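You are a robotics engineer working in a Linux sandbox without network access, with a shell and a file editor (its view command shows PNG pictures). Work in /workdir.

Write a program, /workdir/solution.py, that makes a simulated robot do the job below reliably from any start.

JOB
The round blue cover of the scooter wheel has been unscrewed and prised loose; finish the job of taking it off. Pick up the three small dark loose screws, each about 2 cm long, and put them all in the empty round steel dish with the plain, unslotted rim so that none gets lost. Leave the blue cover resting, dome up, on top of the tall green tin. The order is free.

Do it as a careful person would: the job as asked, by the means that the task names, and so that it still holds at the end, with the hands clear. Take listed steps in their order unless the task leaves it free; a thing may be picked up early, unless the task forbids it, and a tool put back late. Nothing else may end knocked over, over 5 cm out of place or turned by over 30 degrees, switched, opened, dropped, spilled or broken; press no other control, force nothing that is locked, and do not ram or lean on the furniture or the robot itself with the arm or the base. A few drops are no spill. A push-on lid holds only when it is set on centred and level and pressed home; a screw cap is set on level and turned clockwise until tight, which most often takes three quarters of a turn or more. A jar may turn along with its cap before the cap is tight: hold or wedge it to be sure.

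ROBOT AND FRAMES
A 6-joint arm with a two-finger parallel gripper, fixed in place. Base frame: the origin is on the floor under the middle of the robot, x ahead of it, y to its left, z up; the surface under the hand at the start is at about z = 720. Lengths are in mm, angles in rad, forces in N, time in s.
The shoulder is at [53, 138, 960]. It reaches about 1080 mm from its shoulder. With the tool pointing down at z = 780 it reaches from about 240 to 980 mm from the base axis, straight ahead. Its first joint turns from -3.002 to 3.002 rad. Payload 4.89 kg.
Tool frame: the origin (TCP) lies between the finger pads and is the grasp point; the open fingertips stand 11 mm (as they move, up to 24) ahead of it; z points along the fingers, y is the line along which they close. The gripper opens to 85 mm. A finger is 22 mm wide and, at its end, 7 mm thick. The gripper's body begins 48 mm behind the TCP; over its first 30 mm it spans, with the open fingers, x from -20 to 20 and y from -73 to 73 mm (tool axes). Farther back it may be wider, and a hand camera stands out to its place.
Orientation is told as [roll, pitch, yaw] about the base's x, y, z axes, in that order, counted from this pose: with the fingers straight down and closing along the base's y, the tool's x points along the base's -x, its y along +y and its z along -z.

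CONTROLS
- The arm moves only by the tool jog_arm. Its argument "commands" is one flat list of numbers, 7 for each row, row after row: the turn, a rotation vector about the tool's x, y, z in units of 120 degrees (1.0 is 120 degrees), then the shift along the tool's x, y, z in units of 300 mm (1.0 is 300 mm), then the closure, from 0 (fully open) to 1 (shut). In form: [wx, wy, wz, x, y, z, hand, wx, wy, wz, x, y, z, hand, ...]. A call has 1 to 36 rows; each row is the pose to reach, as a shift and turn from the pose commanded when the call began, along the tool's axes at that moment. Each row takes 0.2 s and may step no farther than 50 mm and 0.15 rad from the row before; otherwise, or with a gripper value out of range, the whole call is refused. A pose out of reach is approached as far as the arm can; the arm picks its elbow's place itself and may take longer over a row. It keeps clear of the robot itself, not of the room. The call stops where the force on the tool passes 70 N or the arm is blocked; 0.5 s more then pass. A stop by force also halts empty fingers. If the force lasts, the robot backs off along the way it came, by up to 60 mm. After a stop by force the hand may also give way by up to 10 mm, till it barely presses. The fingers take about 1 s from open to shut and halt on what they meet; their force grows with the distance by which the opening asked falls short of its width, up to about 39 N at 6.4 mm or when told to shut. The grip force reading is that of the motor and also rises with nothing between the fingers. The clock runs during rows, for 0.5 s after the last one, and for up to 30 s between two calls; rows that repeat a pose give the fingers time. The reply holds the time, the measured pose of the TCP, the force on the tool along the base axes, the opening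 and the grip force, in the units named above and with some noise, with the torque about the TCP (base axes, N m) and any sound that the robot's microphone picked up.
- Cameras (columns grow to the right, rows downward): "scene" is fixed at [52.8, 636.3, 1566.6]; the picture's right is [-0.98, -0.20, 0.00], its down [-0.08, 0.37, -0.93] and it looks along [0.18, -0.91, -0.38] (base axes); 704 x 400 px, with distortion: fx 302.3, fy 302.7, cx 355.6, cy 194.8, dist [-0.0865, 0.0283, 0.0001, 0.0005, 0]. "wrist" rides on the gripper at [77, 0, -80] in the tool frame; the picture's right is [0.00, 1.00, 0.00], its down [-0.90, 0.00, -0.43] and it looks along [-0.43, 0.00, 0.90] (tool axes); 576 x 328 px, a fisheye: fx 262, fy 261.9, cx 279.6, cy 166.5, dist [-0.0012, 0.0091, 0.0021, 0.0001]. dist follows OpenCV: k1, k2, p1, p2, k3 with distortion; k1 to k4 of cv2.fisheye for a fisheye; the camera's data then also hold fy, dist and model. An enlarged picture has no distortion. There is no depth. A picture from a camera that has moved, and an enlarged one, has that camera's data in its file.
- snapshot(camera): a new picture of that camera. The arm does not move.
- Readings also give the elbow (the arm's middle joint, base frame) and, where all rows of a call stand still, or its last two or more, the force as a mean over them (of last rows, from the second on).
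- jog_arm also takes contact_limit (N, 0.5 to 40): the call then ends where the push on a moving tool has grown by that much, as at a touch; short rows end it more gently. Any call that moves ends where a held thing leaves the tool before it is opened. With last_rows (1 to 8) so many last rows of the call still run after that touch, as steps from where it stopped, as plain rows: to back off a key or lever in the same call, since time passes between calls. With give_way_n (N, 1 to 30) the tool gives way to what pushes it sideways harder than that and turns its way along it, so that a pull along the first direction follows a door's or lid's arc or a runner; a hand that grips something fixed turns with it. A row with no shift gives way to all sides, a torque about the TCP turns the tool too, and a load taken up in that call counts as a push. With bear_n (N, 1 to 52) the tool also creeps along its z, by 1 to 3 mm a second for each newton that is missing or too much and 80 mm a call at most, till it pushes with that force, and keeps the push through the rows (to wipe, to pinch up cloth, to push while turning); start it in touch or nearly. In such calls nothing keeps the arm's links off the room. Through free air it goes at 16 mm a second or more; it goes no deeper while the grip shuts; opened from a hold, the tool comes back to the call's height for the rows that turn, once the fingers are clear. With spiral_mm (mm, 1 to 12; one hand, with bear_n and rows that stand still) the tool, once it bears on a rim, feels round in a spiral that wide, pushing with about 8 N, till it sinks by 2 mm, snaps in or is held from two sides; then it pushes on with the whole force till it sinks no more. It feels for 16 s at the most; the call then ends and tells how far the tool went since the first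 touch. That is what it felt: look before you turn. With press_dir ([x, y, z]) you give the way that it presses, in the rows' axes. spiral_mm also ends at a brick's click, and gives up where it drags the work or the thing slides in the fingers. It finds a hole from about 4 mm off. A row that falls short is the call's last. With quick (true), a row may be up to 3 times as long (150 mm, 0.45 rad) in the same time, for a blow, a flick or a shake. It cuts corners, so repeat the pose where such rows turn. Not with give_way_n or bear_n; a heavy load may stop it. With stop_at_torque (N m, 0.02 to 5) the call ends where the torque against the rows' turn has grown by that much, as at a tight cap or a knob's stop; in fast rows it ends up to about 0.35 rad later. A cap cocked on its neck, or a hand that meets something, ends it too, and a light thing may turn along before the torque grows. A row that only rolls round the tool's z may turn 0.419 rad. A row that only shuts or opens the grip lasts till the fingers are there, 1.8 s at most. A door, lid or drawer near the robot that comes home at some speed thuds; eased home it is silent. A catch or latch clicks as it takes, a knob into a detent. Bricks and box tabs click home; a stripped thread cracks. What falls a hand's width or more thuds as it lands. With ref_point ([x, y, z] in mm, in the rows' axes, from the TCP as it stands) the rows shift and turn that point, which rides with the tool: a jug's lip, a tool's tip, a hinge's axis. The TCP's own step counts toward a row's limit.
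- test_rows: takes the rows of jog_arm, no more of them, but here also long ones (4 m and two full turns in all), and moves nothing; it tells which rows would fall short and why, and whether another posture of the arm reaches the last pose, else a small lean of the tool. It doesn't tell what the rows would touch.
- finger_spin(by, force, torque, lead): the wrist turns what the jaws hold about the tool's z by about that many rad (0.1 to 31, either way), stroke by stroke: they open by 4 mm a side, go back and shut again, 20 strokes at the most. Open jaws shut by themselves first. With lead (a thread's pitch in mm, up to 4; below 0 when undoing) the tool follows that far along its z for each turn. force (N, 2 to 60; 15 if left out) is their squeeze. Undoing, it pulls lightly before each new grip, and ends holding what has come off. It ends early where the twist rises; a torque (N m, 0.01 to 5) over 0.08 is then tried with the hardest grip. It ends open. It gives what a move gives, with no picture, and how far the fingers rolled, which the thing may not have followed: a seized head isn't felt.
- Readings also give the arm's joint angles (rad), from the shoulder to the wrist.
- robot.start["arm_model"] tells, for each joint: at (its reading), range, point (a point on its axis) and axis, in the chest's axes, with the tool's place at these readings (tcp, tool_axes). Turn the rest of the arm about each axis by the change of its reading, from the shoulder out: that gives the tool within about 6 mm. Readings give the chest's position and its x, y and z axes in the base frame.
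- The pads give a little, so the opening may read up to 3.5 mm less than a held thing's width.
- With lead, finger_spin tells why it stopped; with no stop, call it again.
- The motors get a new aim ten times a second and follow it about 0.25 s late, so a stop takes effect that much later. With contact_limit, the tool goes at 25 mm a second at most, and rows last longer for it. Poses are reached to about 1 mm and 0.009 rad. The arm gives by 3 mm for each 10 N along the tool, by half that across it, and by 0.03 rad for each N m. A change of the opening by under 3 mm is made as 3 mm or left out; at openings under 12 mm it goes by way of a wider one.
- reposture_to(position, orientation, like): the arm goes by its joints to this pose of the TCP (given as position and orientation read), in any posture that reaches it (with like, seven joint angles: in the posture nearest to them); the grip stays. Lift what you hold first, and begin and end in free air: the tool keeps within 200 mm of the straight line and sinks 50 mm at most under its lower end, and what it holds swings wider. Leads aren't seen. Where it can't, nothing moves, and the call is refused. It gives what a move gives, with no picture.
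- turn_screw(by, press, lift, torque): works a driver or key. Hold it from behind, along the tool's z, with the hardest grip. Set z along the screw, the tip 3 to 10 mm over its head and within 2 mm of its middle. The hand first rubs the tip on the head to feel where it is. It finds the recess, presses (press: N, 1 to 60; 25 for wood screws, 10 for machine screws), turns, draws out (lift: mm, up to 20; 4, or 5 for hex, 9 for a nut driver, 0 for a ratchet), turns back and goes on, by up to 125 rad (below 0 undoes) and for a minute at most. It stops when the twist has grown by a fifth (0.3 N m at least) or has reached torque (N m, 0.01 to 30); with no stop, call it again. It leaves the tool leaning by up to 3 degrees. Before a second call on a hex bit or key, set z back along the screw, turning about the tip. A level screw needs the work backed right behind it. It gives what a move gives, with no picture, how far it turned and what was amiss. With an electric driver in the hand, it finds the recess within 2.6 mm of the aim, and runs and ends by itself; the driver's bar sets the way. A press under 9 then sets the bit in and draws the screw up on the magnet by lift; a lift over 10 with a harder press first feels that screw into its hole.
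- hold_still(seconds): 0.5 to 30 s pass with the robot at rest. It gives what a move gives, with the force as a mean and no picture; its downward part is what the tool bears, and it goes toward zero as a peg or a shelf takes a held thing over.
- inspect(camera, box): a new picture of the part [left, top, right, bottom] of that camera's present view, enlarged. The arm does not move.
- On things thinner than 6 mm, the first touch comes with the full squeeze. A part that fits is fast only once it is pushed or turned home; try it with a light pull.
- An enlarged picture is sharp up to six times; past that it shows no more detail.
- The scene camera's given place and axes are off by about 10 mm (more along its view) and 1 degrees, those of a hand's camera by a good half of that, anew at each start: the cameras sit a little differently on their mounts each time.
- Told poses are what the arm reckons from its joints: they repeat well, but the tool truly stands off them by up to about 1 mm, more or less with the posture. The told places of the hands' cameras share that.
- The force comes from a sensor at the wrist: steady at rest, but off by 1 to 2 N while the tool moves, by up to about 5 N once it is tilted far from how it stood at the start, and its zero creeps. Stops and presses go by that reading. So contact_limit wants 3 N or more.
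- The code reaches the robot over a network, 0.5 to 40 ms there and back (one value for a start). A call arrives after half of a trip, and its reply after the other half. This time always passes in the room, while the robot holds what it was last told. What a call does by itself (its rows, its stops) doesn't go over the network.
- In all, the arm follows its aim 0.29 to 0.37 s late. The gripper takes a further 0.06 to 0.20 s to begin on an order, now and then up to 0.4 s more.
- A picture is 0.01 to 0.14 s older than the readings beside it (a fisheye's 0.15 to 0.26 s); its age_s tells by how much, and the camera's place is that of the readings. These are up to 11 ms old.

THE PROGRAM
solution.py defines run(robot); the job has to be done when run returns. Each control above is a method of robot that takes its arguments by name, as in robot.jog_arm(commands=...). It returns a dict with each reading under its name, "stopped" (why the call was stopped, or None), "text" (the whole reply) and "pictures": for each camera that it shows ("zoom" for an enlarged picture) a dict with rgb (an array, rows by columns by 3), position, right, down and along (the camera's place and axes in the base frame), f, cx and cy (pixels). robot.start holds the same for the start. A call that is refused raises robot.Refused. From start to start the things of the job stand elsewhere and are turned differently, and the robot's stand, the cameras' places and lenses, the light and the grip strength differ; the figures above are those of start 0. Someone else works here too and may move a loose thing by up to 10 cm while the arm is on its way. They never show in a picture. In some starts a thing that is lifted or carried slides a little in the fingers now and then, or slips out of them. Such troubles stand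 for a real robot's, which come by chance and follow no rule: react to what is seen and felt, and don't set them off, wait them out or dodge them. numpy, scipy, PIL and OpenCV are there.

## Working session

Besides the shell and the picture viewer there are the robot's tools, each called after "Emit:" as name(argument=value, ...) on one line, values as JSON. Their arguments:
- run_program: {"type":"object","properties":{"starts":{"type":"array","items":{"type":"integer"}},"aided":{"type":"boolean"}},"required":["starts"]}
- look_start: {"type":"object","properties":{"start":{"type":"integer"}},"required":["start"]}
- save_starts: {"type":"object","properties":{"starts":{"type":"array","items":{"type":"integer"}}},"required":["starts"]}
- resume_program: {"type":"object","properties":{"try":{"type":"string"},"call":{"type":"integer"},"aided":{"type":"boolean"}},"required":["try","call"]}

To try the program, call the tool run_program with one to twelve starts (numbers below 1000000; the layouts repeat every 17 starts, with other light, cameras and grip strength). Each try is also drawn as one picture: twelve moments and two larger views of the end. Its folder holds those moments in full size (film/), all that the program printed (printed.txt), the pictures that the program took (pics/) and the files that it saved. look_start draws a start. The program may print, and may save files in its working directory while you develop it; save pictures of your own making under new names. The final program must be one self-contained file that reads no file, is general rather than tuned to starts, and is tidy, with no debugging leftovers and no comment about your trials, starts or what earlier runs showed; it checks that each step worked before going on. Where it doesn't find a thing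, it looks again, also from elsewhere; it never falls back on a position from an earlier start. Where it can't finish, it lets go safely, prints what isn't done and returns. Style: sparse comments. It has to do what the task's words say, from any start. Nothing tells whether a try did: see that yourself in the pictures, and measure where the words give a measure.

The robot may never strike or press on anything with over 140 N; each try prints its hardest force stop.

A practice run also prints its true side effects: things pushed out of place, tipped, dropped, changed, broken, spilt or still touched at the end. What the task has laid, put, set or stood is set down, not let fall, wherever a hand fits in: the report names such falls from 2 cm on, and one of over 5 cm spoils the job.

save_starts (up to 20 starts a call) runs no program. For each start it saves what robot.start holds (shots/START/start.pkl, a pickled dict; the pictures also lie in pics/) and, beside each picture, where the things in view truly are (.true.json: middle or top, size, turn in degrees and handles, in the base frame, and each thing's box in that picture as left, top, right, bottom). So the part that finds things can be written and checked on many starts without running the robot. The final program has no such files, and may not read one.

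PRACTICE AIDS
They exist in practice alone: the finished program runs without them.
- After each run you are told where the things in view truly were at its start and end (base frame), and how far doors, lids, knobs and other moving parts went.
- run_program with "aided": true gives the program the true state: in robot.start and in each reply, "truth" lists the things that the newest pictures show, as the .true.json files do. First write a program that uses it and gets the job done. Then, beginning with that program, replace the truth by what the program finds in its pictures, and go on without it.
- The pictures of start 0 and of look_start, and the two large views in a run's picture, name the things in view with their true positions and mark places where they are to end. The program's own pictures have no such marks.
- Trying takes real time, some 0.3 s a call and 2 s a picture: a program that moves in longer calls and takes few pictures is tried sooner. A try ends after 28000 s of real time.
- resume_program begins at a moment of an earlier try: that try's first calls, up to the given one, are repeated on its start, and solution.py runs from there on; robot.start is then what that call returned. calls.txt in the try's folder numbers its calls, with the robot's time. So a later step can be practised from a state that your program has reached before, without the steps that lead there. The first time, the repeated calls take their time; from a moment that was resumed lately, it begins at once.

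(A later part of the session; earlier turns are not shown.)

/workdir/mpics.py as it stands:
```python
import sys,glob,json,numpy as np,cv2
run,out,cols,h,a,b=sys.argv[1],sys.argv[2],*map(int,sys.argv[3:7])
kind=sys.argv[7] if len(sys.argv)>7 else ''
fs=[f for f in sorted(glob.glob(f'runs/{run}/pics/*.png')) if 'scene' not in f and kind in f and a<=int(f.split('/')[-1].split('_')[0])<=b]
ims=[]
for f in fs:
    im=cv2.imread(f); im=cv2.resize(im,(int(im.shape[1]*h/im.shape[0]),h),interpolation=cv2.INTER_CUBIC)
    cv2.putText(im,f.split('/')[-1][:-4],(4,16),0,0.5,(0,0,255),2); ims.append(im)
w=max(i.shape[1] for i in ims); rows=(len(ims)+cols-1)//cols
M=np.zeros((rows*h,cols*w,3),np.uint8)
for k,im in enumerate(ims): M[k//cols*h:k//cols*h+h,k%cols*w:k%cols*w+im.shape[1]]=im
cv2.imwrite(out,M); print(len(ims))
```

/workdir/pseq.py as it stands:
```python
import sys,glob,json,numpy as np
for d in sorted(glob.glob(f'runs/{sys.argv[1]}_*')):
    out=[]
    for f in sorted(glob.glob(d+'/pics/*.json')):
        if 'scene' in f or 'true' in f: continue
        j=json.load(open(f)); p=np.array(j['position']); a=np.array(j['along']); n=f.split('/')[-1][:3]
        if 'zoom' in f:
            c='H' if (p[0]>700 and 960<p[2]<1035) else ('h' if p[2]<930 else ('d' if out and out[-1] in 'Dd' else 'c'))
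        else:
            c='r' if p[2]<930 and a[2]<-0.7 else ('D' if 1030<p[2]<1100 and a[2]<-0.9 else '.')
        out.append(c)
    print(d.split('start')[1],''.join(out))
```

View /workdir/v/m.png

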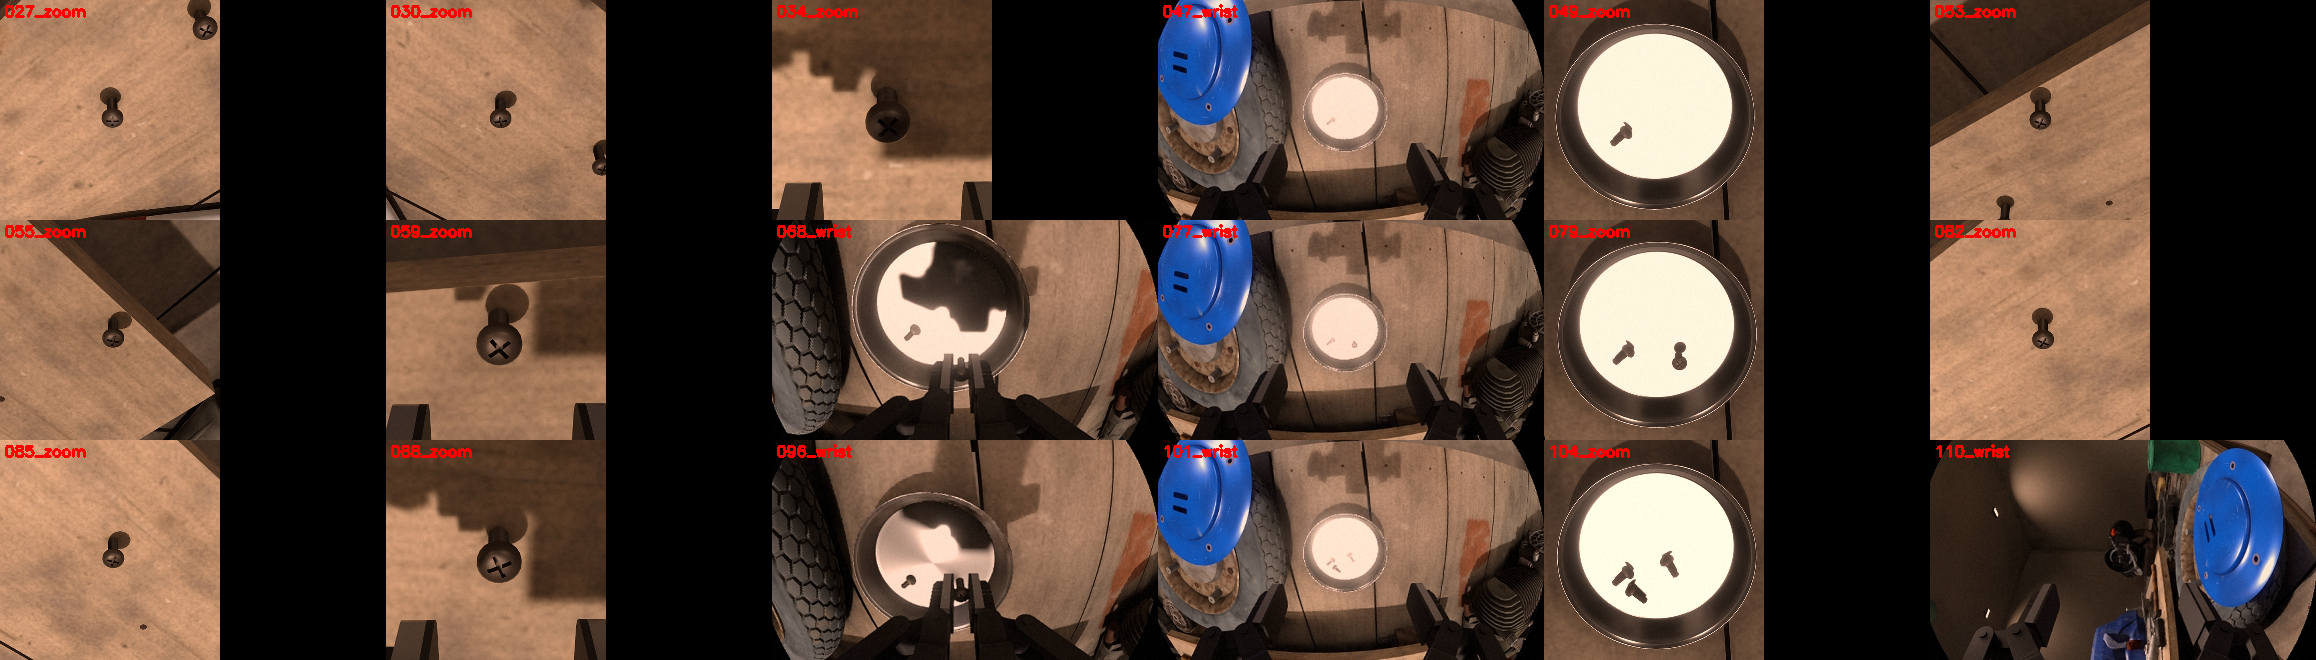

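Emit:
run_program(starts=[138201,138202,138203,138204,138205,138206,138207,138208,138209,138210,138211,138212])

```text
start 138201: the program ran to its end; ended at 247 s after 132 calls; force stops 0; side effects: none; picture: runs/058_start138201/film.png
truly, at the start (base frame, mm): steel parts dish middle [793.0, 65.0, 741.0], turned 161.0 degrees; wheel cover middle [550.0, -290.0, 824.0], turned -90.0 degrees; grease tin middle [554.0, -713.0, 809.0], turned -10.0 degrees; scooter wheel middle [670.0, -350.0, 767.0], turned -90.0 degrees
truly, at the end (base frame, mm): cover screw middle [770.0, 46.0, 739.0], turned -85.0 degrees; steel parts dish middle [793.0, 65.0, 741.0], turned 161.0 degrees; cover screw middle [783.0, 93.0, 744.0], turned -129.0 degrees; cover screw middle [822.0, 65.0, 744.0], turned 174.0 degrees; wheel cover middle [553.0, -722.0, 902.0], turned -90.0 degrees; grease tin middle [554.0, -713.0, 809.0], turned -10.0 degrees; scooter wheel middle [670.0, -350.0, 767.0], turned -90.0 degrees
Done: the screws are in the dish and the cover rests on the tin.

start 138202: the program ran to its end; ended at 245 s after 133 calls; force stops 0; side effects: none; picture: runs/058_start138202/film.png
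truly, at the start (base frame, mm): steel parts dish middle [710.0, -62.0, 741.0], turned -7.0 degrees; wheel cover middle [450.0, -340.0, 824.0], turned -90.0 degrees; grease tin middle [498.0, -768.0, 809.0], turned 177.0 degrees; scooter wheel middle [570.0, -400.0, 767.0], turned -90.0 degrees
truly, at the end (base frame, mm): cover screw middle [682.0, -79.0, 739.0], turned 78.0 degrees; steel parts dish middle [710.0, -62.0, 741.0], turned -7.0 degrees; cover screw middle [699.0, -33.0, 744.0], turned -156.0 degrees; cover screw middle [740.0, -62.0, 744.0], turned 70.0 degrees; wheel cover middle [497.0, -771.0, 901.0], turned -87.0 degrees; grease tin middle [498.0, -768.0, 809.0], turned 177.0 degrees; scooter wheel middle [570.0, -400.0, 767.0], turned -90.0 degrees
Done: the screws are in the dish and the cover rests on the tin.

start 138203: the program ran to its end; ended at 211 s after 115 calls; force stops 0; side effects: none; picture: runs/058_start138203/film.png
truly, at the start (base frame, mm): cover screw middle [891.0, -72.0, 860.0], turned -30.0 degrees; steel parts dish middle [621.0, -19.0, 741.0], turned 167.0 degrees; cover screw middle [892.0, 63.0, 860.0], turned -13.0 degrees; wheel cover middle [550.0, -340.0, 824.0], turned -90.0 degrees; grease tin middle [578.0, -764.0, 809.0], turned -160.0 degrees; scooter wheel middle [670.0, -400.0, 767.0], turned -90.0 degrees
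truly, at the end (base frame, mm): cover screw middle [611.0, 9.0, 744.0], turned -39.0 degrees; steel parts dish middle [621.0, -19.0, 741.0], turned 167.0 degrees; cover screw middle [650.0, -19.0, 744.0], turned -19.0 degrees; cover screw middle [593.0, -56.0, 739.0], turned -6.0 degrees; wheel cover middle [582.0, -775.0, 902.0], turned -92.0 degrees; grease tin middle [578.0, -764.0, 809.0], turned -160.0 degrees; scooter wheel middle [670.0, -400.0, 767.0], turned -90.0 degrees
Done: the screws are in the dish and the cover rests on the tin.

start 138204: the program ran to its end; ended at 329 s after 176 calls; force stops 0; side effects: none; picture: runs/058_start138204/film.png
truly, at the start (base frame, mm): steel parts dish middle [737.0, 51.0, 741.0], turned -180.0 degrees; cover screw middle [854.0, 145.0, 860.0], turned -171.0 degrees; wheel cover middle [500.0, -240.0, 824.0], turned -90.0 degrees; grease tin middle [521.0, -637.0, 809.0], turned 37.0 degrees; scooter wheel middle [620.0, -300.0, 767.0], turned -90.0 degrees
truly, at the end (base frame, mm): cover screw middle [737.0, 49.0, 739.0], turned -10.0 degrees; steel parts dish middle [737.0, 51.0, 741.0], turned -180.0 degrees; cover screw middle [709.0, 51.0, 739.0], turned 97.0 degrees; cover screw middle [767.0, 52.0, 744.0], turned 27.0 degrees; wheel cover middle [523.0, -641.0, 902.0], turned -91.0 degrees; grease tin middle [521.0, -637.0, 809.0], turned 37.0 degrees; scooter wheel middle [620.0, -300.0, 767.0], turned -90.0 degrees
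truly, parts that move: wheel axle turns from 0 (shut) to 360 (open) degrees: 0 at the start, 0 to 0 on the way, 0 at the end
Done: the screws are in the dish and the cover rests on the tin.

start 138205: the program ran to its end; ended at 227 s after 117 calls; force stops 0; side effects: none; picture: runs/058_start138205/film.png
truly, at the start (base frame, mm): steel parts dish middle [740.0, 63.0, 741.0], turned 117.0 degrees; cover screw middle [897.0, -46.0, 860.0], turned -96.0 degrees; wheel cover middle [500.0, -290.0, 824.0], turned -90.0 degrees; grease tin middle [513.0, -722.0, 809.0], turned 12.0 degrees; scooter wheel middle [620.0, -350.0, 767.0], turned -90.0 degrees; screwdriver middle [874.0, -185.0, 865.0], turned 6.0 degrees
truly, at the end (base frame, mm): cover screw middle [770.0, 64.0, 744.0], turned 102.0 degrees; steel parts dish middle [740.0, 63.0, 741.0], turned 117.0 degrees; cover screw middle [731.0, 92.0, 744.0], turned 169.0 degrees; cover screw middle [716.0, 46.0, 744.0], turned -90.0 degrees; wheel cover middle [514.0, -724.0, 901.0], turned -90.0 degrees; grease tin middle [513.0, -722.0, 809.0], turned 12.0 degrees; scooter wheel middle [620.0, -350.0, 767.0], turned -90.0 degrees
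truly, parts that move: wheel axle turns from 0 (shut) to 360 (open) degrees: 0 at the start, 0 to 0 on the way, 0 at the end
Done: the screws are in the dish and the cover rests on the tin.

start 138206: the program ran to its end; ended at 219 s after 117 calls; force stops 0; side effects: none; picture: runs/058_start138206/film.png
truly, at the start (base frame, mm): steel parts dish middle [707.0, 115.0, 741.0], turned -71.0 degrees; wheel cover middle [500.0, -240.0, 824.0], turned -90.0 degrees; grease tin middle [528.0, -648.0, 809.0], turned 0.0 degrees; scooter wheel middle [620.0, -300.0, 767.0], turned -90.0 degrees
truly, at the end (base frame, mm): cover screw middle [683.0, 96.0, 744.0], turned -96.0 degrees; steel parts dish middle [707.0, 115.0, 741.0], turned -71.0 degrees; cover screw middle [697.0, 142.0, 744.0], turned -2.0 degrees; cover screw middle [738.0, 114.0, 744.0], turned 147.0 degrees; wheel cover middle [528.0, -648.0, 901.0], turned -90.0 degrees; grease tin middle [528.0, -648.0, 809.0], turned 0.0 degrees; scooter wheel middle [620.0, -300.0, 767.0], turned -90.0 degrees
Done: the screws are in the dish and the cover rests on the tin.

start 138207: the program ran to its end; ended at 222 s after 115 calls; force stops 0; side effects: none; picture: runs/058_start138207/film.png
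truly, at the start (base frame, mm): steel parts dish middle [709.0, 11.0, 741.0], turned -4.0 degrees; wheel cover middle [550.0, -340.0, 824.0], turned -90.0 degrees; grease tin middle [556.0, -733.0, 809.0], turned -88.0 degrees
truly, at the end (base frame, mm): cover screw middle [685.0, -7.0, 744.0], turned -37.0 degrees; steel parts dish middle [709.0, 11.0, 741.0], turned -4.0 degrees; cover screw middle [738.0, 10.0, 744.0], turned 143.0 degrees; cover screw middle [699.0, 39.0, 744.0], turned -135.0 degrees; wheel cover middle [559.0, -742.0, 902.0], turned -91.0 degrees; grease tin middle [556.0, -733.0, 809.0], turned -88.0 degrees; scooter wheel middle [670.0, -400.0, 767.0], turned -90.0 degrees
Done: the screws are in the dish and the cover rests on the tin.

start 138208: the program ran to its end; ended at 218 s after 116 calls; force stops 0; side effects: none; picture: runs/058_start138208/film.png
truly, at the start (base frame, mm): cover screw middle [844.0, 106.0, 860.0], turned -108.0 degrees; steel parts dish middle [555.0, 118.0, 741.0], turned 126.0 degrees; cover screw middle [901.0, 90.0, 860.0], turned -175.0 degrees; wheel cover middle [500.0, -240.0, 824.0], turned -90.0 degrees; grease tin middle [516.0, -649.0, 809.0], turned -91.0 degrees; screwdriver middle [874.0, -135.0, 865.0], turned 6.0 degrees
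truly, at the end (base frame, mm): cover screw middle [545.0, 145.0, 744.0], turned -92.0 degrees; steel parts dish middle [555.0, 118.0, 741.0], turned 126.0 degrees; cover screw middle [530.0, 99.0, 744.0], turned 177.0 degrees; cover screw middle [585.0, 118.0, 744.0], turned -168.0 degrees; wheel cover middle [515.0, -652.0, 901.0], turned -87.0 degrees; grease tin middle [516.0, -649.0, 809.0], turned -91.0 degrees; scooter wheel middle [620.0, -300.0, 767.0], turned -90.0 degrees
Done: the screws are in the dish and the cover rests on the tin.

start 138209: the program ran to its end; ended at 244 s after 134 calls; force stops 0; side effects: none; picture: runs/058_start138209/film.png
truly, at the start (base frame, mm): steel parts dish middle [646.0, -2.0, 741.0], turned -94.0 degrees; cover screw middle [855.0, 46.0, 860.0], turned 11.0 degrees; cover screw middle [868.0, -19.0, 860.0], turned 65.0 degrees; wheel cover middle [500.0, -290.0, 824.0], turned -90.0 degrees; grease tin middle [509.0, -691.0, 809.0], turned 89.0 degrees; scooter wheel middle [620.0, -350.0, 767.0], turned -90.0 degrees
truly, at the end (base frame, mm): cover screw middle [637.0, 27.0, 744.0], turned 52.0 degrees; steel parts dish middle [646.0, -2.0, 741.0], turned -94.0 degrees; cover screw middle [676.0, -3.0, 744.0], turned 9.0 degrees; cover screw middle [643.0, -17.0, 739.0], turned 101.0 degrees; wheel cover middle [510.0, -692.0, 901.0], turned -90.0 degrees; grease tin middle [509.0, -691.0, 809.0], turned 89.0 degrees; scooter wheel middle [620.0, -350.0, 767.0], turned -90.0 degrees
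truly, parts that move: wheel axle turns from 0 (shut) to 360 (open) degrees: 0 at the start, 0 to 0 on the way, 0 at the end
Done: the screws are in the dish and the cover rests on the tin.

start 138210: the program ran to its end; ended at 210 s after 114 calls; force stops 0; side effects: none; picture: runs/058_start138210/film.png
truly, at the start (base frame, mm): steel parts dish middle [649.0, -28.0, 741.0], turned -17.0 degrees; wheel cover middle [500.0, -290.0, 824.0], turned -90.0 degrees; grease tin middle [510.0, -752.0, 809.0], turned -175.0 degrees; spark plug middle [791.0, 301.0, 926.0], turned -90.0 degrees
truly, at the end (base frame, mm): cover screw middle [680.0, -27.0, 744.0], turned 136.0 degrees; steel parts dish middle [649.0, -28.0, 741.0], turned -17.0 degrees; cover screw middle [623.0, -45.0, 744.0], turned -160.0 degrees; cover screw middle [638.0, 1.0, 744.0], turned -52.0 degrees; wheel cover middle [511.0, -753.0, 901.0], turned -90.0 degrees; grease tin middle [510.0, -752.0, 809.0], turned -175.0 degrees; scooter wheel middle [620.0, -350.0, 767.0], turned -90.0 degrees
Done: the screws are in the dish and the cover rests on the tin.

start 138211: the program ran to its end; ended at 226 s after 115 calls; force stops 0; side effects: none; picture: runs/058_start138211/film.png
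truly, at the start (base frame, mm): steel parts dish middle [569.0, 51.0, 741.0], turned 177.0 degrees; wheel cover middle [500.0, -290.0, 824.0], turned -90.0 degrees; grease tin middle [511.0, -729.0, 809.0], turned 96.0 degrees; spark plug middle [791.0, 301.0, 926.0], turned -90.0 degrees
truly, at the end (base frame, mm): cover screw middle [598.0, 50.0, 744.0], turned 179.0 degrees; steel parts dish middle [569.0, 51.0, 741.0], turned 177.0 degrees; cover screw middle [558.0, 78.0, 744.0], turned 110.0 degrees; cover screw middle [545.0, 31.0, 744.0], turned -165.0 degrees; wheel cover middle [508.0, -734.0, 902.0], turned -92.0 degrees; grease tin middle [511.0, -729.0, 809.0], turned 96.0 degrees; scooter wheel middle [620.0, -350.0, 767.0], turned -90.0 degrees
Done: the screws are in the dish and the cover rests on the tin.

start 138212: the program ran to its end; ended at 249 s after 131 calls; force stops 0; side effects: none; picture: runs/058_start138212/film.png
truly, at the start (base frame, mm): cover screw middle [849.0, 143.0, 860.0], turned 157.0 degrees; steel parts dish middle [578.0, -19.0, 741.0], turned 87.0 degrees; cover screw middle [906.0, -40.0, 860.0], turned -39.0 degrees; wheel cover middle [500.0, -290.0, 824.0], turned -90.0 degrees; grease tin middle [549.0, -753.0, 809.0], turned -1.0 degrees; spark plug middle [791.0, 301.0, 926.0], turned -90.0 degrees
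truly, at the end (base frame, mm): cover screw middle [575.0, -36.0, 739.0], turned -124.0 degrees; steel parts dish middle [578.0, -19.0, 741.0], turned 87.0 degrees; cover screw middle [569.0, 10.0, 744.0], turned 65.0 degrees; cover screw middle [608.0, -19.0, 744.0], turned -39.0 degrees; wheel cover middle [549.0, -753.0, 901.0], turned -91.0 degrees; grease tin middle [549.0, -753.0, 809.0], turned -1.0 degrees; scooter wheel middle [620.0, -350.0, 767.0], turned -90.0 degrees
truly, parts that move: wheel axle turns from 0 (shut) to 360 (open) degrees: 0 at the start, 0 to 0 on the way, 0 at the end
Done: the screws are in the dish and the cover rests on the tin.
```

Emit:
run_program(starts=[267713,267714,267715,267716,267717,267718,267719,267720,267721,267722,267723,267724])

```text
start 267713: the program ran to its end; ended at 220 s after 117 calls; force stops 0; side effects: none; picture: runs/059_start267713/film.png
truly, at the start (base frame, mm): cover screw middle [891.0, -41.0, 860.0], turned -37.0 degrees; steel parts dish middle [709.0, 11.0, 741.0], turned -4.0 degrees; cover screw middle [899.0, -5.0, 860.0], turned 135.0 degrees; cover screw middle [907.0, -76.0, 860.0], turned -141.0 degrees; wheel cover middle [550.0, -340.0, 824.0], turned -90.0 degrees; grease tin middle [556.0, -733.0, 809.0], turned -88.0 degrees
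truly, at the end (base frame, mm): cover screw middle [700.0, 39.0, 744.0], turned -35.0 degrees; steel parts dish middle [709.0, 11.0, 741.0], turned -4.0 degrees; cover screw middle [685.0, -8.0, 744.0], turned 136.0 degrees; cover screw middle [740.0, 10.0, 744.0], turned -135.0 degrees; wheel cover middle [556.0, -734.0, 901.0], turned -90.0 degrees; grease tin middle [556.0, -733.0, 809.0], turned -88.0 degrees; scooter wheel middle [670.0, -400.0, 767.0], turned -90.0 degrees
Done: the screws are in the dish and the cover rests on the tin.

start 267714: the program ran to its end; ended at 215 s after 116 calls; force stops 0; side effects: none; picture: runs/059_start267714/film.png
truly, at the start (base frame, mm): steel parts dish middle [555.0, 118.0, 741.0], turned 126.0 degrees; cover screw middle [844.0, 237.0, 860.0], turned 170.0 degrees; cover screw middle [901.0, 90.0, 860.0], turned -175.0 degrees; wheel cover middle [500.0, -240.0, 824.0], turned -90.0 degrees; grease tin middle [516.0, -649.0, 809.0], turned -91.0 degrees; scooter wheel middle [620.0, -300.0, 767.0], turned -90.0 degrees; screwdriver middle [874.0, -135.0, 865.0], turned 6.0 degrees
truly, at the end (base frame, mm): cover screw middle [546.0, 146.0, 744.0], turned -92.0 degrees; steel parts dish middle [555.0, 118.0, 741.0], turned 127.0 degrees; cover screw middle [531.0, 100.0, 744.0], turned 167.0 degrees; cover screw middle [584.0, 120.0, 744.0], turned -168.0 degrees; wheel cover middle [516.0, -650.0, 901.0], turned -90.0 degrees; grease tin middle [516.0, -649.0, 809.0], turned -91.0 degrees; scooter wheel middle [620.0, -300.0, 767.0], turned -90.0 degrees
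Done: the screws are in the dish and the cover rests on the tin.

start 267715: the program ran to its end; ended at 247 s after 133 calls; force stops 0; side effects: none; picture: runs/059_start267715/film.png
truly, at the start (base frame, mm): steel parts dish middle [646.0, -2.0, 741.0], turned -94.0 degrees; cover screw middle [855.0, 46.0, 860.0], turned 11.0 degrees; cover screw middle [868.0, -19.0, 860.0], turned 65.0 degrees; wheel cover middle [500.0, -290.0, 824.0], turned -90.0 degrees; grease tin middle [509.0, -691.0, 809.0], turned 89.0 degrees; scooter wheel middle [620.0, -350.0, 767.0], turned -90.0 degrees; screwdriver middle [874.0, -185.0, 865.0], turned 6.0 degrees
truly, at the end (base frame, mm): cover screw middle [634.0, 26.0, 744.0], turned 52.0 degrees; steel parts dish middle [646.0, -2.0, 741.0], turned -94.0 degrees; cover screw middle [676.0, -1.0, 744.0], turned 8.0 degrees; cover screw middle [641.0, -16.0, 739.0], turned -92.0 degrees; wheel cover middle [509.0, -691.0, 901.0], turned -90.0 degrees; grease tin middle [509.0, -691.0, 809.0], turned 89.0 degrees; scooter wheel middle [620.0, -350.0, 767.0], turned -90.0 degrees
truly, parts that move: wheel axle turns from 0 (shut) to 360 (open) degrees: 0 at the start, 0 to 0 on the way, 0 at the end
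Done: the screws are in the dish and the cover rests on the tin.

start 267716: the program ran to its end; ended at 253 s after 131 calls; force stops 0; side effects: none; picture: runs/059_start267716/film.png
truly, at the start (base frame, mm): cover screw middle [908.0, -9.0, 860.0], turned 138.0 degrees; steel parts dish middle [649.0, -28.0, 741.0], turned -17.0 degrees; cover screw middle [897.0, 60.0, 860.0], turned -153.0 degrees; cover screw middle [838.0, 124.0, 860.0], turned -54.0 degrees; wheel cover middle [500.0, -290.0, 824.0], turned -90.0 degrees; grease tin middle [510.0, -752.0, 809.0], turned -175.0 degrees
truly, at the end (base frame, mm): cover screw middle [637.0, 0.0, 744.0], turned 147.0 degrees; steel parts dish middle [649.0, -28.0, 741.0], turned -17.0 degrees; cover screw middle [679.0, -28.0, 744.0], turned -160.0 degrees; cover screw middle [645.0, -42.0, 739.0], turned 53.0 degrees; wheel cover middle [510.0, -752.0, 901.0], turned -90.0 degrees; grease tin middle [510.0, -752.0, 809.0], turned -175.0 degrees; scooter wheel middle [620.0, -350.0, 767.0], turned -90.0 degrees
Done: the screws are in the dish and the cover rests on the tin.

start 267717: the program ran to its end; ended at 217 s after 115 calls; force stops 0; side effects: none; picture: runs/059_start267717/film.png
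truly, at the start (base frame, mm): cover screw middle [863.0, 184.0, 860.0], turned -118.0 degrees; steel parts dish middle [569.0, 51.0, 741.0], turned 177.0 degrees; cover screw middle [900.0, 47.0, 860.0], turned 107.0 degrees; cover screw middle [859.0, 134.0, 860.0], turned -165.0 degrees; wheel cover middle [500.0, -290.0, 824.0], turned -90.0 degrees; grease tin middle [511.0, -729.0, 809.0], turned 96.0 degrees; scooter wheel middle [620.0, -350.0, 767.0], turned -90.0 degrees; screwdriver middle [874.0, -185.0, 865.0], turned 6.0 degrees; hammer middle [935.0, -427.0, 861.0], turned -93.0 degrees
truly, at the end (base frame, mm): cover screw middle [544.0, 34.0, 744.0], turned 179.0 degrees; steel parts dish middle [569.0, 51.0, 741.0], turned 177.0 degrees; cover screw middle [560.0, 80.0, 744.0], turned 109.0 degrees; cover screw middle [599.0, 52.0, 744.0], turned -168.0 degrees; wheel cover middle [514.0, -732.0, 901.0], turned -90.0 degrees; grease tin middle [511.0, -729.0, 809.0], turned 96.0 degrees; scooter wheel middle [620.0, -350.0, 767.0], turned -90.0 degrees
Done: the screws are in the dish and the cover rests on the tin.

start 267718: the program ran to its end; ended at 211 s after 113 calls; force stops 0; side effects: none; picture: runs/059_start267718/film.png
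truly, at the start (base frame, mm): cover screw middle [849.0, 143.0, 860.0], turned 157.0 degrees; steel parts dish middle [578.0, -19.0, 741.0], turned 87.0 degrees; wheel cover middle [500.0, -290.0, 824.0], turned -90.0 degrees; grease tin middle [549.0, -753.0, 809.0], turned -1.0 degrees; scooter wheel middle [620.0, -350.0, 767.0], turned -90.0 degrees
truly, at the end (base frame, mm): cover screw middle [566.0, -56.0, 739.0], turned 172.0 degrees; steel parts dish middle [578.0, -19.0, 741.0], turned 87.0 degrees; cover screw middle [568.0, 8.0, 744.0], turned 72.0 degrees; cover screw middle [609.0, -19.0, 744.0], turned -40.0 degrees; wheel cover middle [550.0, -757.0, 901.0], turned -91.0 degrees; grease tin middle [549.0, -753.0, 809.0], turned -1.0 degrees; scooter wheel middle [620.0, -350.0, 767.0], turned -90.0 degrees
truly, parts that move: wheel axle turns from 0 (shut) to 360 (open) degrees: 0 at the start, 0 to 0 on the way, 0 at the end
Done: the screws are in the dish and the cover rests on the tin.

start 267719: the program ran to its end; ended at 208 s after 116 calls; force stops 0; side effects: none; picture: runs/059_start267719/film.png
truly, at the start (base frame, mm): cover screw middle [910.0, -73.0, 860.0], turned -88.0 degrees; steel parts dish middle [741.0, -1.0, 741.0], turned 24.0 degrees; cover screw middle [881.0, -69.0, 860.0], turned -123.0 degrees; cover screw middle [879.0, 66.0, 860.0], turned -97.0 degrees; wheel cover middle [500.0, -340.0, 824.0], turned -90.0 degrees; grease tin middle [505.0, -755.0, 809.0], turned -92.0 degrees; spark plug middle [791.0, 251.0, 926.0], turned -90.0 degrees; screwdriver middle [874.0, -235.0, 865.0], turned 6.0 degrees
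truly, at the end (base frame, mm): cover screw middle [771.0, 0.0, 744.0], turned -82.0 degrees; steel parts dish middle [741.0, -1.0, 741.0], turned 24.0 degrees; cover screw middle [716.0, -20.0, 744.0], turned -118.0 degrees; cover screw middle [731.0, 27.0, 744.0], turned -105.0 degrees; wheel cover middle [505.0, -756.0, 901.0], turned -76.0 degrees; grease tin middle [505.0, -755.0, 809.0], turned -92.0 degrees; scooter wheel middle [620.0, -400.0, 767.0], turned -90.0 degrees
Done: the screws are in the dish and the cover rests on the tin.

start 267720: the program ran to its end; ended at 218 s after 117 calls; force stops 0; side effects: none; picture: runs/059_start267720/film.png
truly, at the start (base frame, mm): cover screw middle [869.0, 27.0, 860.0], turned 151.0 degrees; steel parts dish middle [739.0, 76.0, 741.0], turned -174.0 degrees; cover screw middle [901.0, 51.0, 860.0], turned 117.0 degrees; wheel cover middle [500.0, -290.0, 824.0], turned -90.0 degrees; grease tin middle [507.0, -672.0, 809.0], turned 179.0 degrees; spark plug middle [791.0, 301.0, 926.0], turned -90.0 degrees
truly, at the end (base frame, mm): cover screw middle [714.0, 57.0, 744.0], turned 155.0 degrees; steel parts dish middle [739.0, 76.0, 741.0], turned -174.0 degrees; cover screw middle [730.0, 103.0, 744.0], turned 118.0 degrees; cover screw middle [770.0, 76.0, 744.0], turned -14.0 degrees; wheel cover middle [506.0, -674.0, 901.0], turned -90.0 degrees; grease tin middle [507.0, -672.0, 809.0], turned 179.0 degrees; scooter wheel middle [620.0, -350.0, 767.0], turned -90.0 degrees
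Done: the screws are in the dish and the cover rests on the tin.

start 267721: the program ran to its end; ended at 210 s after 118 calls; force stops 0; side effects: none; picture: runs/059_start267721/film.png
truly, at the start (base frame, mm): steel parts dish middle [783.0, 1.0, 741.0], turned -69.0 degrees; wheel cover middle [550.0, -290.0, 824.0], turned -90.0 degrees; grease tin middle [568.0, -685.0, 809.0], turned -2.0 degrees; scooter wheel middle [670.0, -350.0, 767.0], turned -90.0 degrees; screwdriver middle [924.0, -185.0, 865.0], turned 6.0 degrees
truly, at the end (base frame, mm): cover screw middle [773.0, 29.0, 744.0], turned -158.0 degrees; steel parts dish middle [783.0, 1.0, 741.0], turned -69.0 degrees; cover screw middle [810.0, 0.0, 744.0], turned -77.0 degrees; cover screw middle [759.0, -17.0, 744.0], turned -49.0 degrees; wheel cover middle [567.0, -687.0, 901.0], turned -90.0 degrees; grease tin middle [568.0, -685.0, 809.0], turned -2.0 degrees; scooter wheel middle [670.0, -350.0, 767.0], turned -90.0 degrees
Done: the screws are in the dish and the cover rests on the tin.

start 267722: the program ran to its end; ended at 219 s after 114 calls; force stops 0; side effects: none; picture: runs/059_start267722/film.png
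truly, at the start (base frame, mm): cover screw middle [909.0, 101.0, 860.0], turned 148.0 degrees; steel parts dish middle [535.0, 33.0, 741.0], turned 78.0 degrees; cover screw middle [834.0, 120.0, 860.0], turned -133.0 degrees; cover screw middle [855.0, 72.0, 860.0], turned 110.0 degrees; wheel cover middle [500.0, -340.0, 824.0], turned -90.0 degrees; grease tin middle [550.0, -750.0, 809.0], turned -90.0 degrees; scooter wheel middle [620.0, -400.0, 767.0], turned -90.0 degrees
truly, at the end (base frame, mm): cover screw middle [569.0, 24.0, 739.0], turned 146.0 degrees; steel parts dish middle [535.0, 33.0, 741.0], turned 78.0 degrees; cover screw middle [526.0, 61.0, 744.0], turned -128.0 degrees; cover screw middle [562.0, 33.0, 744.0], turned 109.0 degrees; wheel cover middle [554.0, -757.0, 902.0], turned -87.0 degrees; grease tin middle [550.0, -750.0, 809.0], turned -90.0 degrees; scooter wheel middle [620.0, -400.0, 767.0], turned -90.0 degrees
Done: the screws are in the dish and the cover rests on the tin.

start 267723: the program ran to its end; ended at 215 s after 117 calls; force stops 0; side effects: none; picture: runs/059_start267723/film.png
truly, at the start (base frame, mm): cover screw middle [953.0, -94.0, 860.0], turned -115.0 degrees; steel parts dish middle [694.0, -67.0, 741.0], turned 4.0 degrees; cover screw middle [978.0, 95.0, 860.0], turned 61.0 degrees; cover screw middle [919.0, -74.0, 860.0], turned -176.0 degrees; wheel cover middle [550.0, -340.0, 824.0], turned -90.0 degrees; grease tin middle [578.0, -715.0, 809.0], turned 92.0 degrees; spark plug middle [841.0, 251.0, 926.0], turned -90.0 degrees
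truly, at the end (base frame, mm): cover screw middle [723.0, -65.0, 744.0], turned -112.0 degrees; steel parts dish middle [694.0, -67.0, 741.0], turned 4.0 degrees; cover screw middle [683.0, -39.0, 744.0], turned 49.0 degrees; cover screw middle [669.0, -85.0, 744.0], turned -175.0 degrees; wheel cover middle [578.0, -715.0, 901.0], turned -90.0 degrees; grease tin middle [578.0, -715.0, 809.0], turned 92.0 degrees; scooter wheel middle [670.0, -400.0, 767.0], turned -90.0 degrees
truly, parts that move: wheel axle turns from 0 (shut) to 360 (open) degrees: 0 at the start, 0 to 0 on the way, 0 at the end
Done: the screws are in the dish and the cover rests on the tin.

start 267724: the program ran to its end; ended at 214 s after 117 calls; force stops 0; side effects: none; picture: runs/059_start267724/film.png
truly, at the start (base frame, mm): steel parts dish middle [793.0, 65.0, 741.0], turned 161.0 degrees; cover screw middle [893.0, 161.0, 860.0], turned -134.0 degrees; wheel cover middle [550.0, -290.0, 824.0], turned -90.0 degrees; grease tin middle [554.0, -713.0, 809.0], turned -10.0 degrees; scooter wheel middle [670.0, -350.0, 767.0], turned -90.0 degrees
truly, at the end (base frame, mm): cover screw middle [769.0, 46.0, 744.0], turned 14.0 degrees; steel parts dish middle [793.0, 65.0, 741.0], turned 161.0 degrees; cover screw middle [783.0, 93.0, 744.0], turned -139.0 degrees; cover screw middle [822.0, 63.0, 744.0], turned 173.0 degrees; wheel cover middle [554.0, -713.0, 901.0], turned -87.0 degrees; grease tin middle [554.0, -713.0, 809.0], turned -10.0 degrees; scooter wheel middle [670.0, -350.0, 767.0], turned -90.0 degrees
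Done: the screws are in the dish and the cover rests on the tin.
```

```bash
cd /workdir && python3 pseq.py 058; python3 pseq.py 059; cmp solution.py final_v5.py && echo same; grep -n "note(\|pickle\|open(\|truth\|start [0-9]" solution.py; grep -n "#" solution.py | cut -c1-130; python3 -m pyflakes solution.py 2>/dev/null; python3 mpics.py 058_start138204 v/m.png 8 170 26 175 zoom
```

```text
138201 ..........ccHrDdddHccHrDd...ccHrDd.....
138202 ..........ccHrDdddHccHrDd...ccHrDd.....
138203 ..........ccHrDdddHrDdddHrDd.....
138204 ..........ccHrDdddHccH...ccHrDdddHDdddddd...ccHrDd.....
138205 ..........ccHrDdddHrDdddHrDd.....
138206 ..........ccHrDdddHrDdddHrDd.....
138207 ..........ccHrDdddHrDdddHrDd.....
138208 ..........ccHrDdddHrDdddHrDd.....
138209 ..........ccHccHrDdddHrDd...ccHrDd.....
138210 ..........ccHrDdddHrDdddHrDd.....
138211 ..........ccHrDdddHrDdddHrDd.....
138212 ..........ccHrDdddHccHrDd...ccHrDd.....
267713 ..........ccHrDdddHrDdddHrDd.....
267714 ..........ccHrDdddHrDdddHrDd.....
267715 ..........ccHccHrDdddHrDd...ccHrDd.....
267716 ..........ccHccHrDdddHrDd...ccHrDd.....
267717 ..........ccHrDdddHrDdddHrDd.....
267718 ..........ccHrDdddHrDdddHDd.....
267719 ..........ccHrDdddHrDdddHrDd.....
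267720 ..........ccHrDdddHrDdddHrDd.....
267721 ..........ccHrDdddHrDdddHrDd.....
267722 ..........ccHrDdddHrDdddHDdd.....
267723 ..........ccHrDdddHrDdddHrDd.....
267724 ..........ccHrDdddHrDdddHrDd.....
same
19:# Red over green in the workshop under white light; pictures are balanced to it.
22:# Round things as (radius, height) profiles, in mm.
32:# The cover is pinched at this radius and height, with the fingers sloped like its flange.
36:# High enough for a cover that sags in the fingers to clear the tin.
39:# Viewpoints over the bench: TCP, then yaw, pitch and roll of the hand.
51:# Stands for close views: the swing round the place and the hand's lean.
63:# ---------------------------------------------------------------- geometry
152:# ---------------------------------------------------------------- pictures
240:# ---------------------------------------------------------------- the room
375:        # Matches by likeness alone count only next to matched features.
377:        # What lies beyond the surveyed area counts as tall.
401:# ---------------------------------------------------------------- the dish, the cover and the tin
564:# ---------------------------------------------------------------- the screws
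708:# ---------------------------------------------------------------- the arm
832:# ---------------------------------------------------------------- the job
1024:        # A fallen screw may be hidden under the dish's rim.
1109:        # A screw that does not show here has been moved, unless the dish or a tool hides it.
26
```

View /workdir/v/m.png

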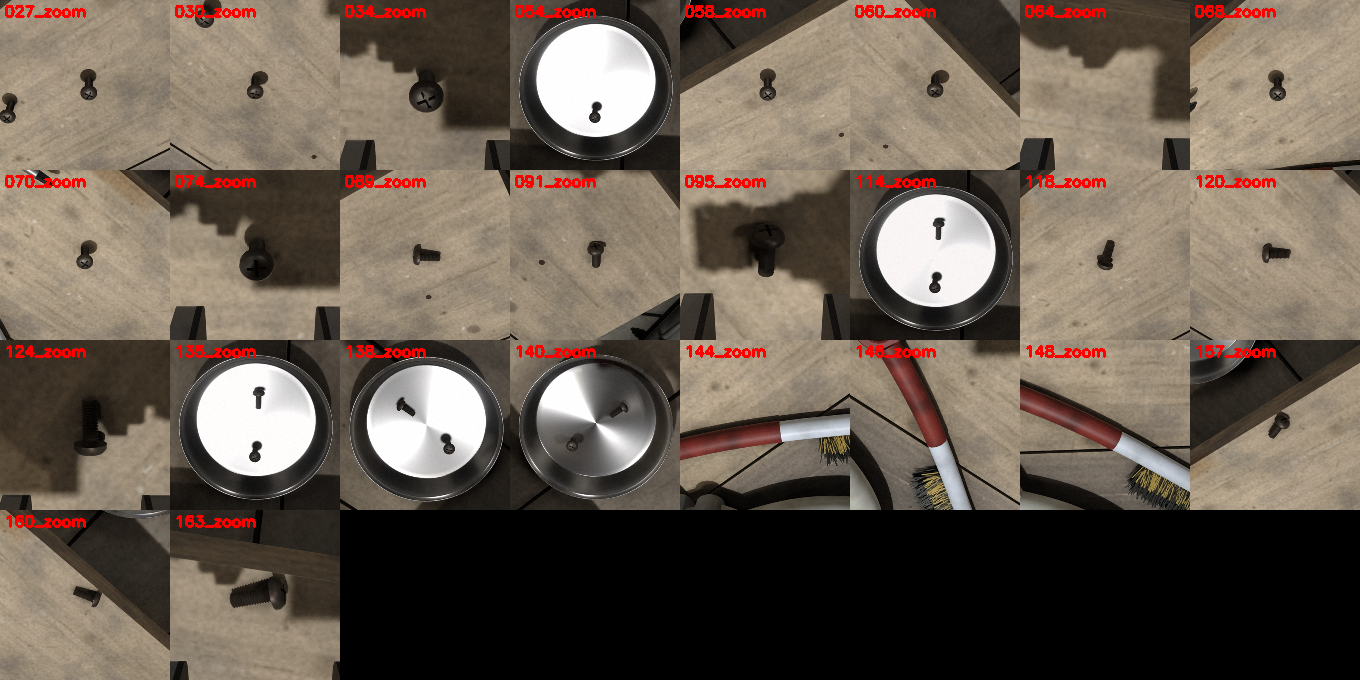

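View /workdir/runs/059_start267724/film.png

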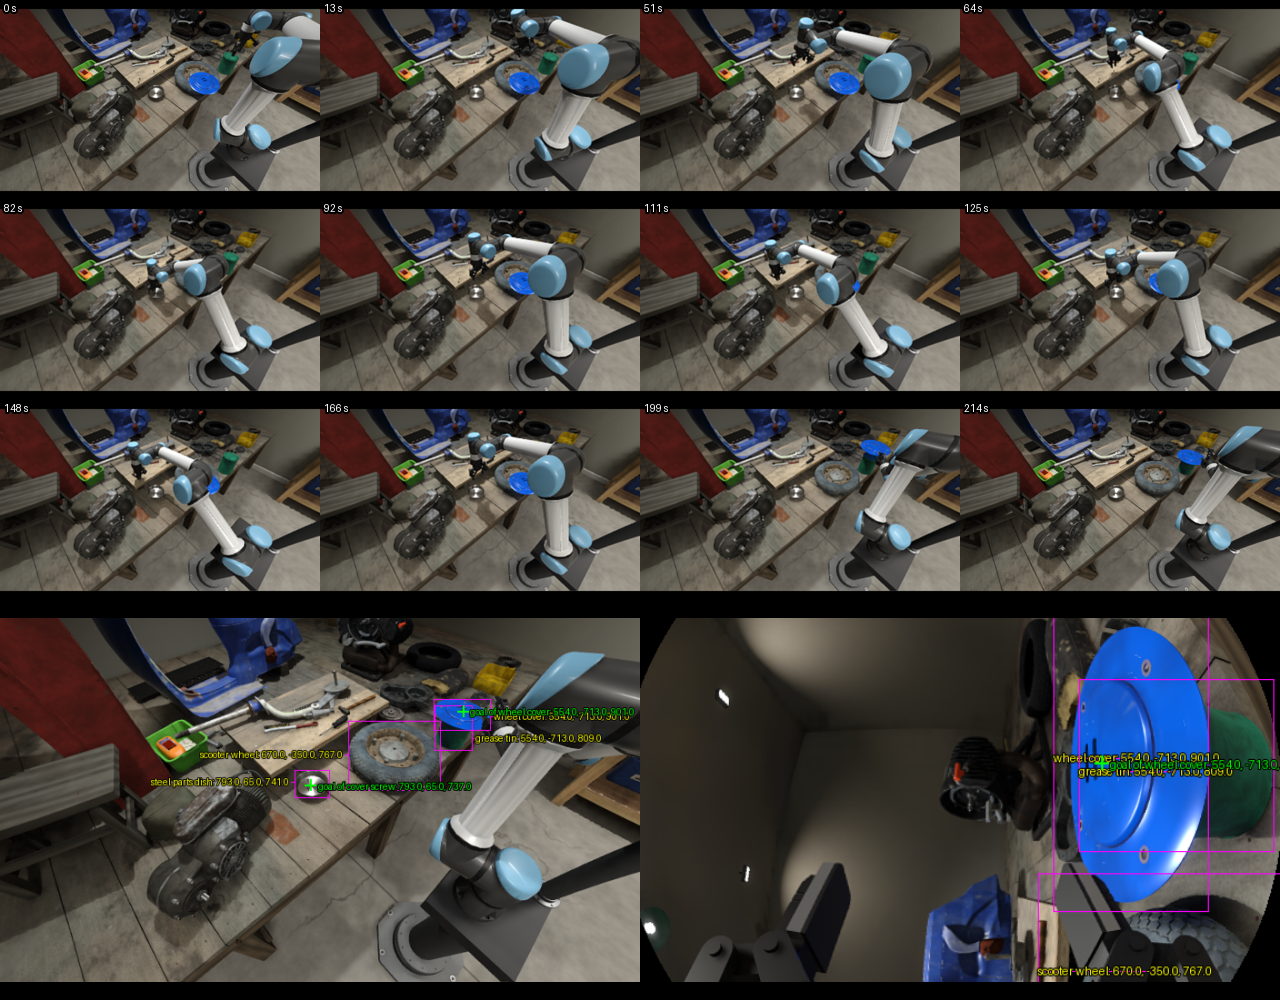

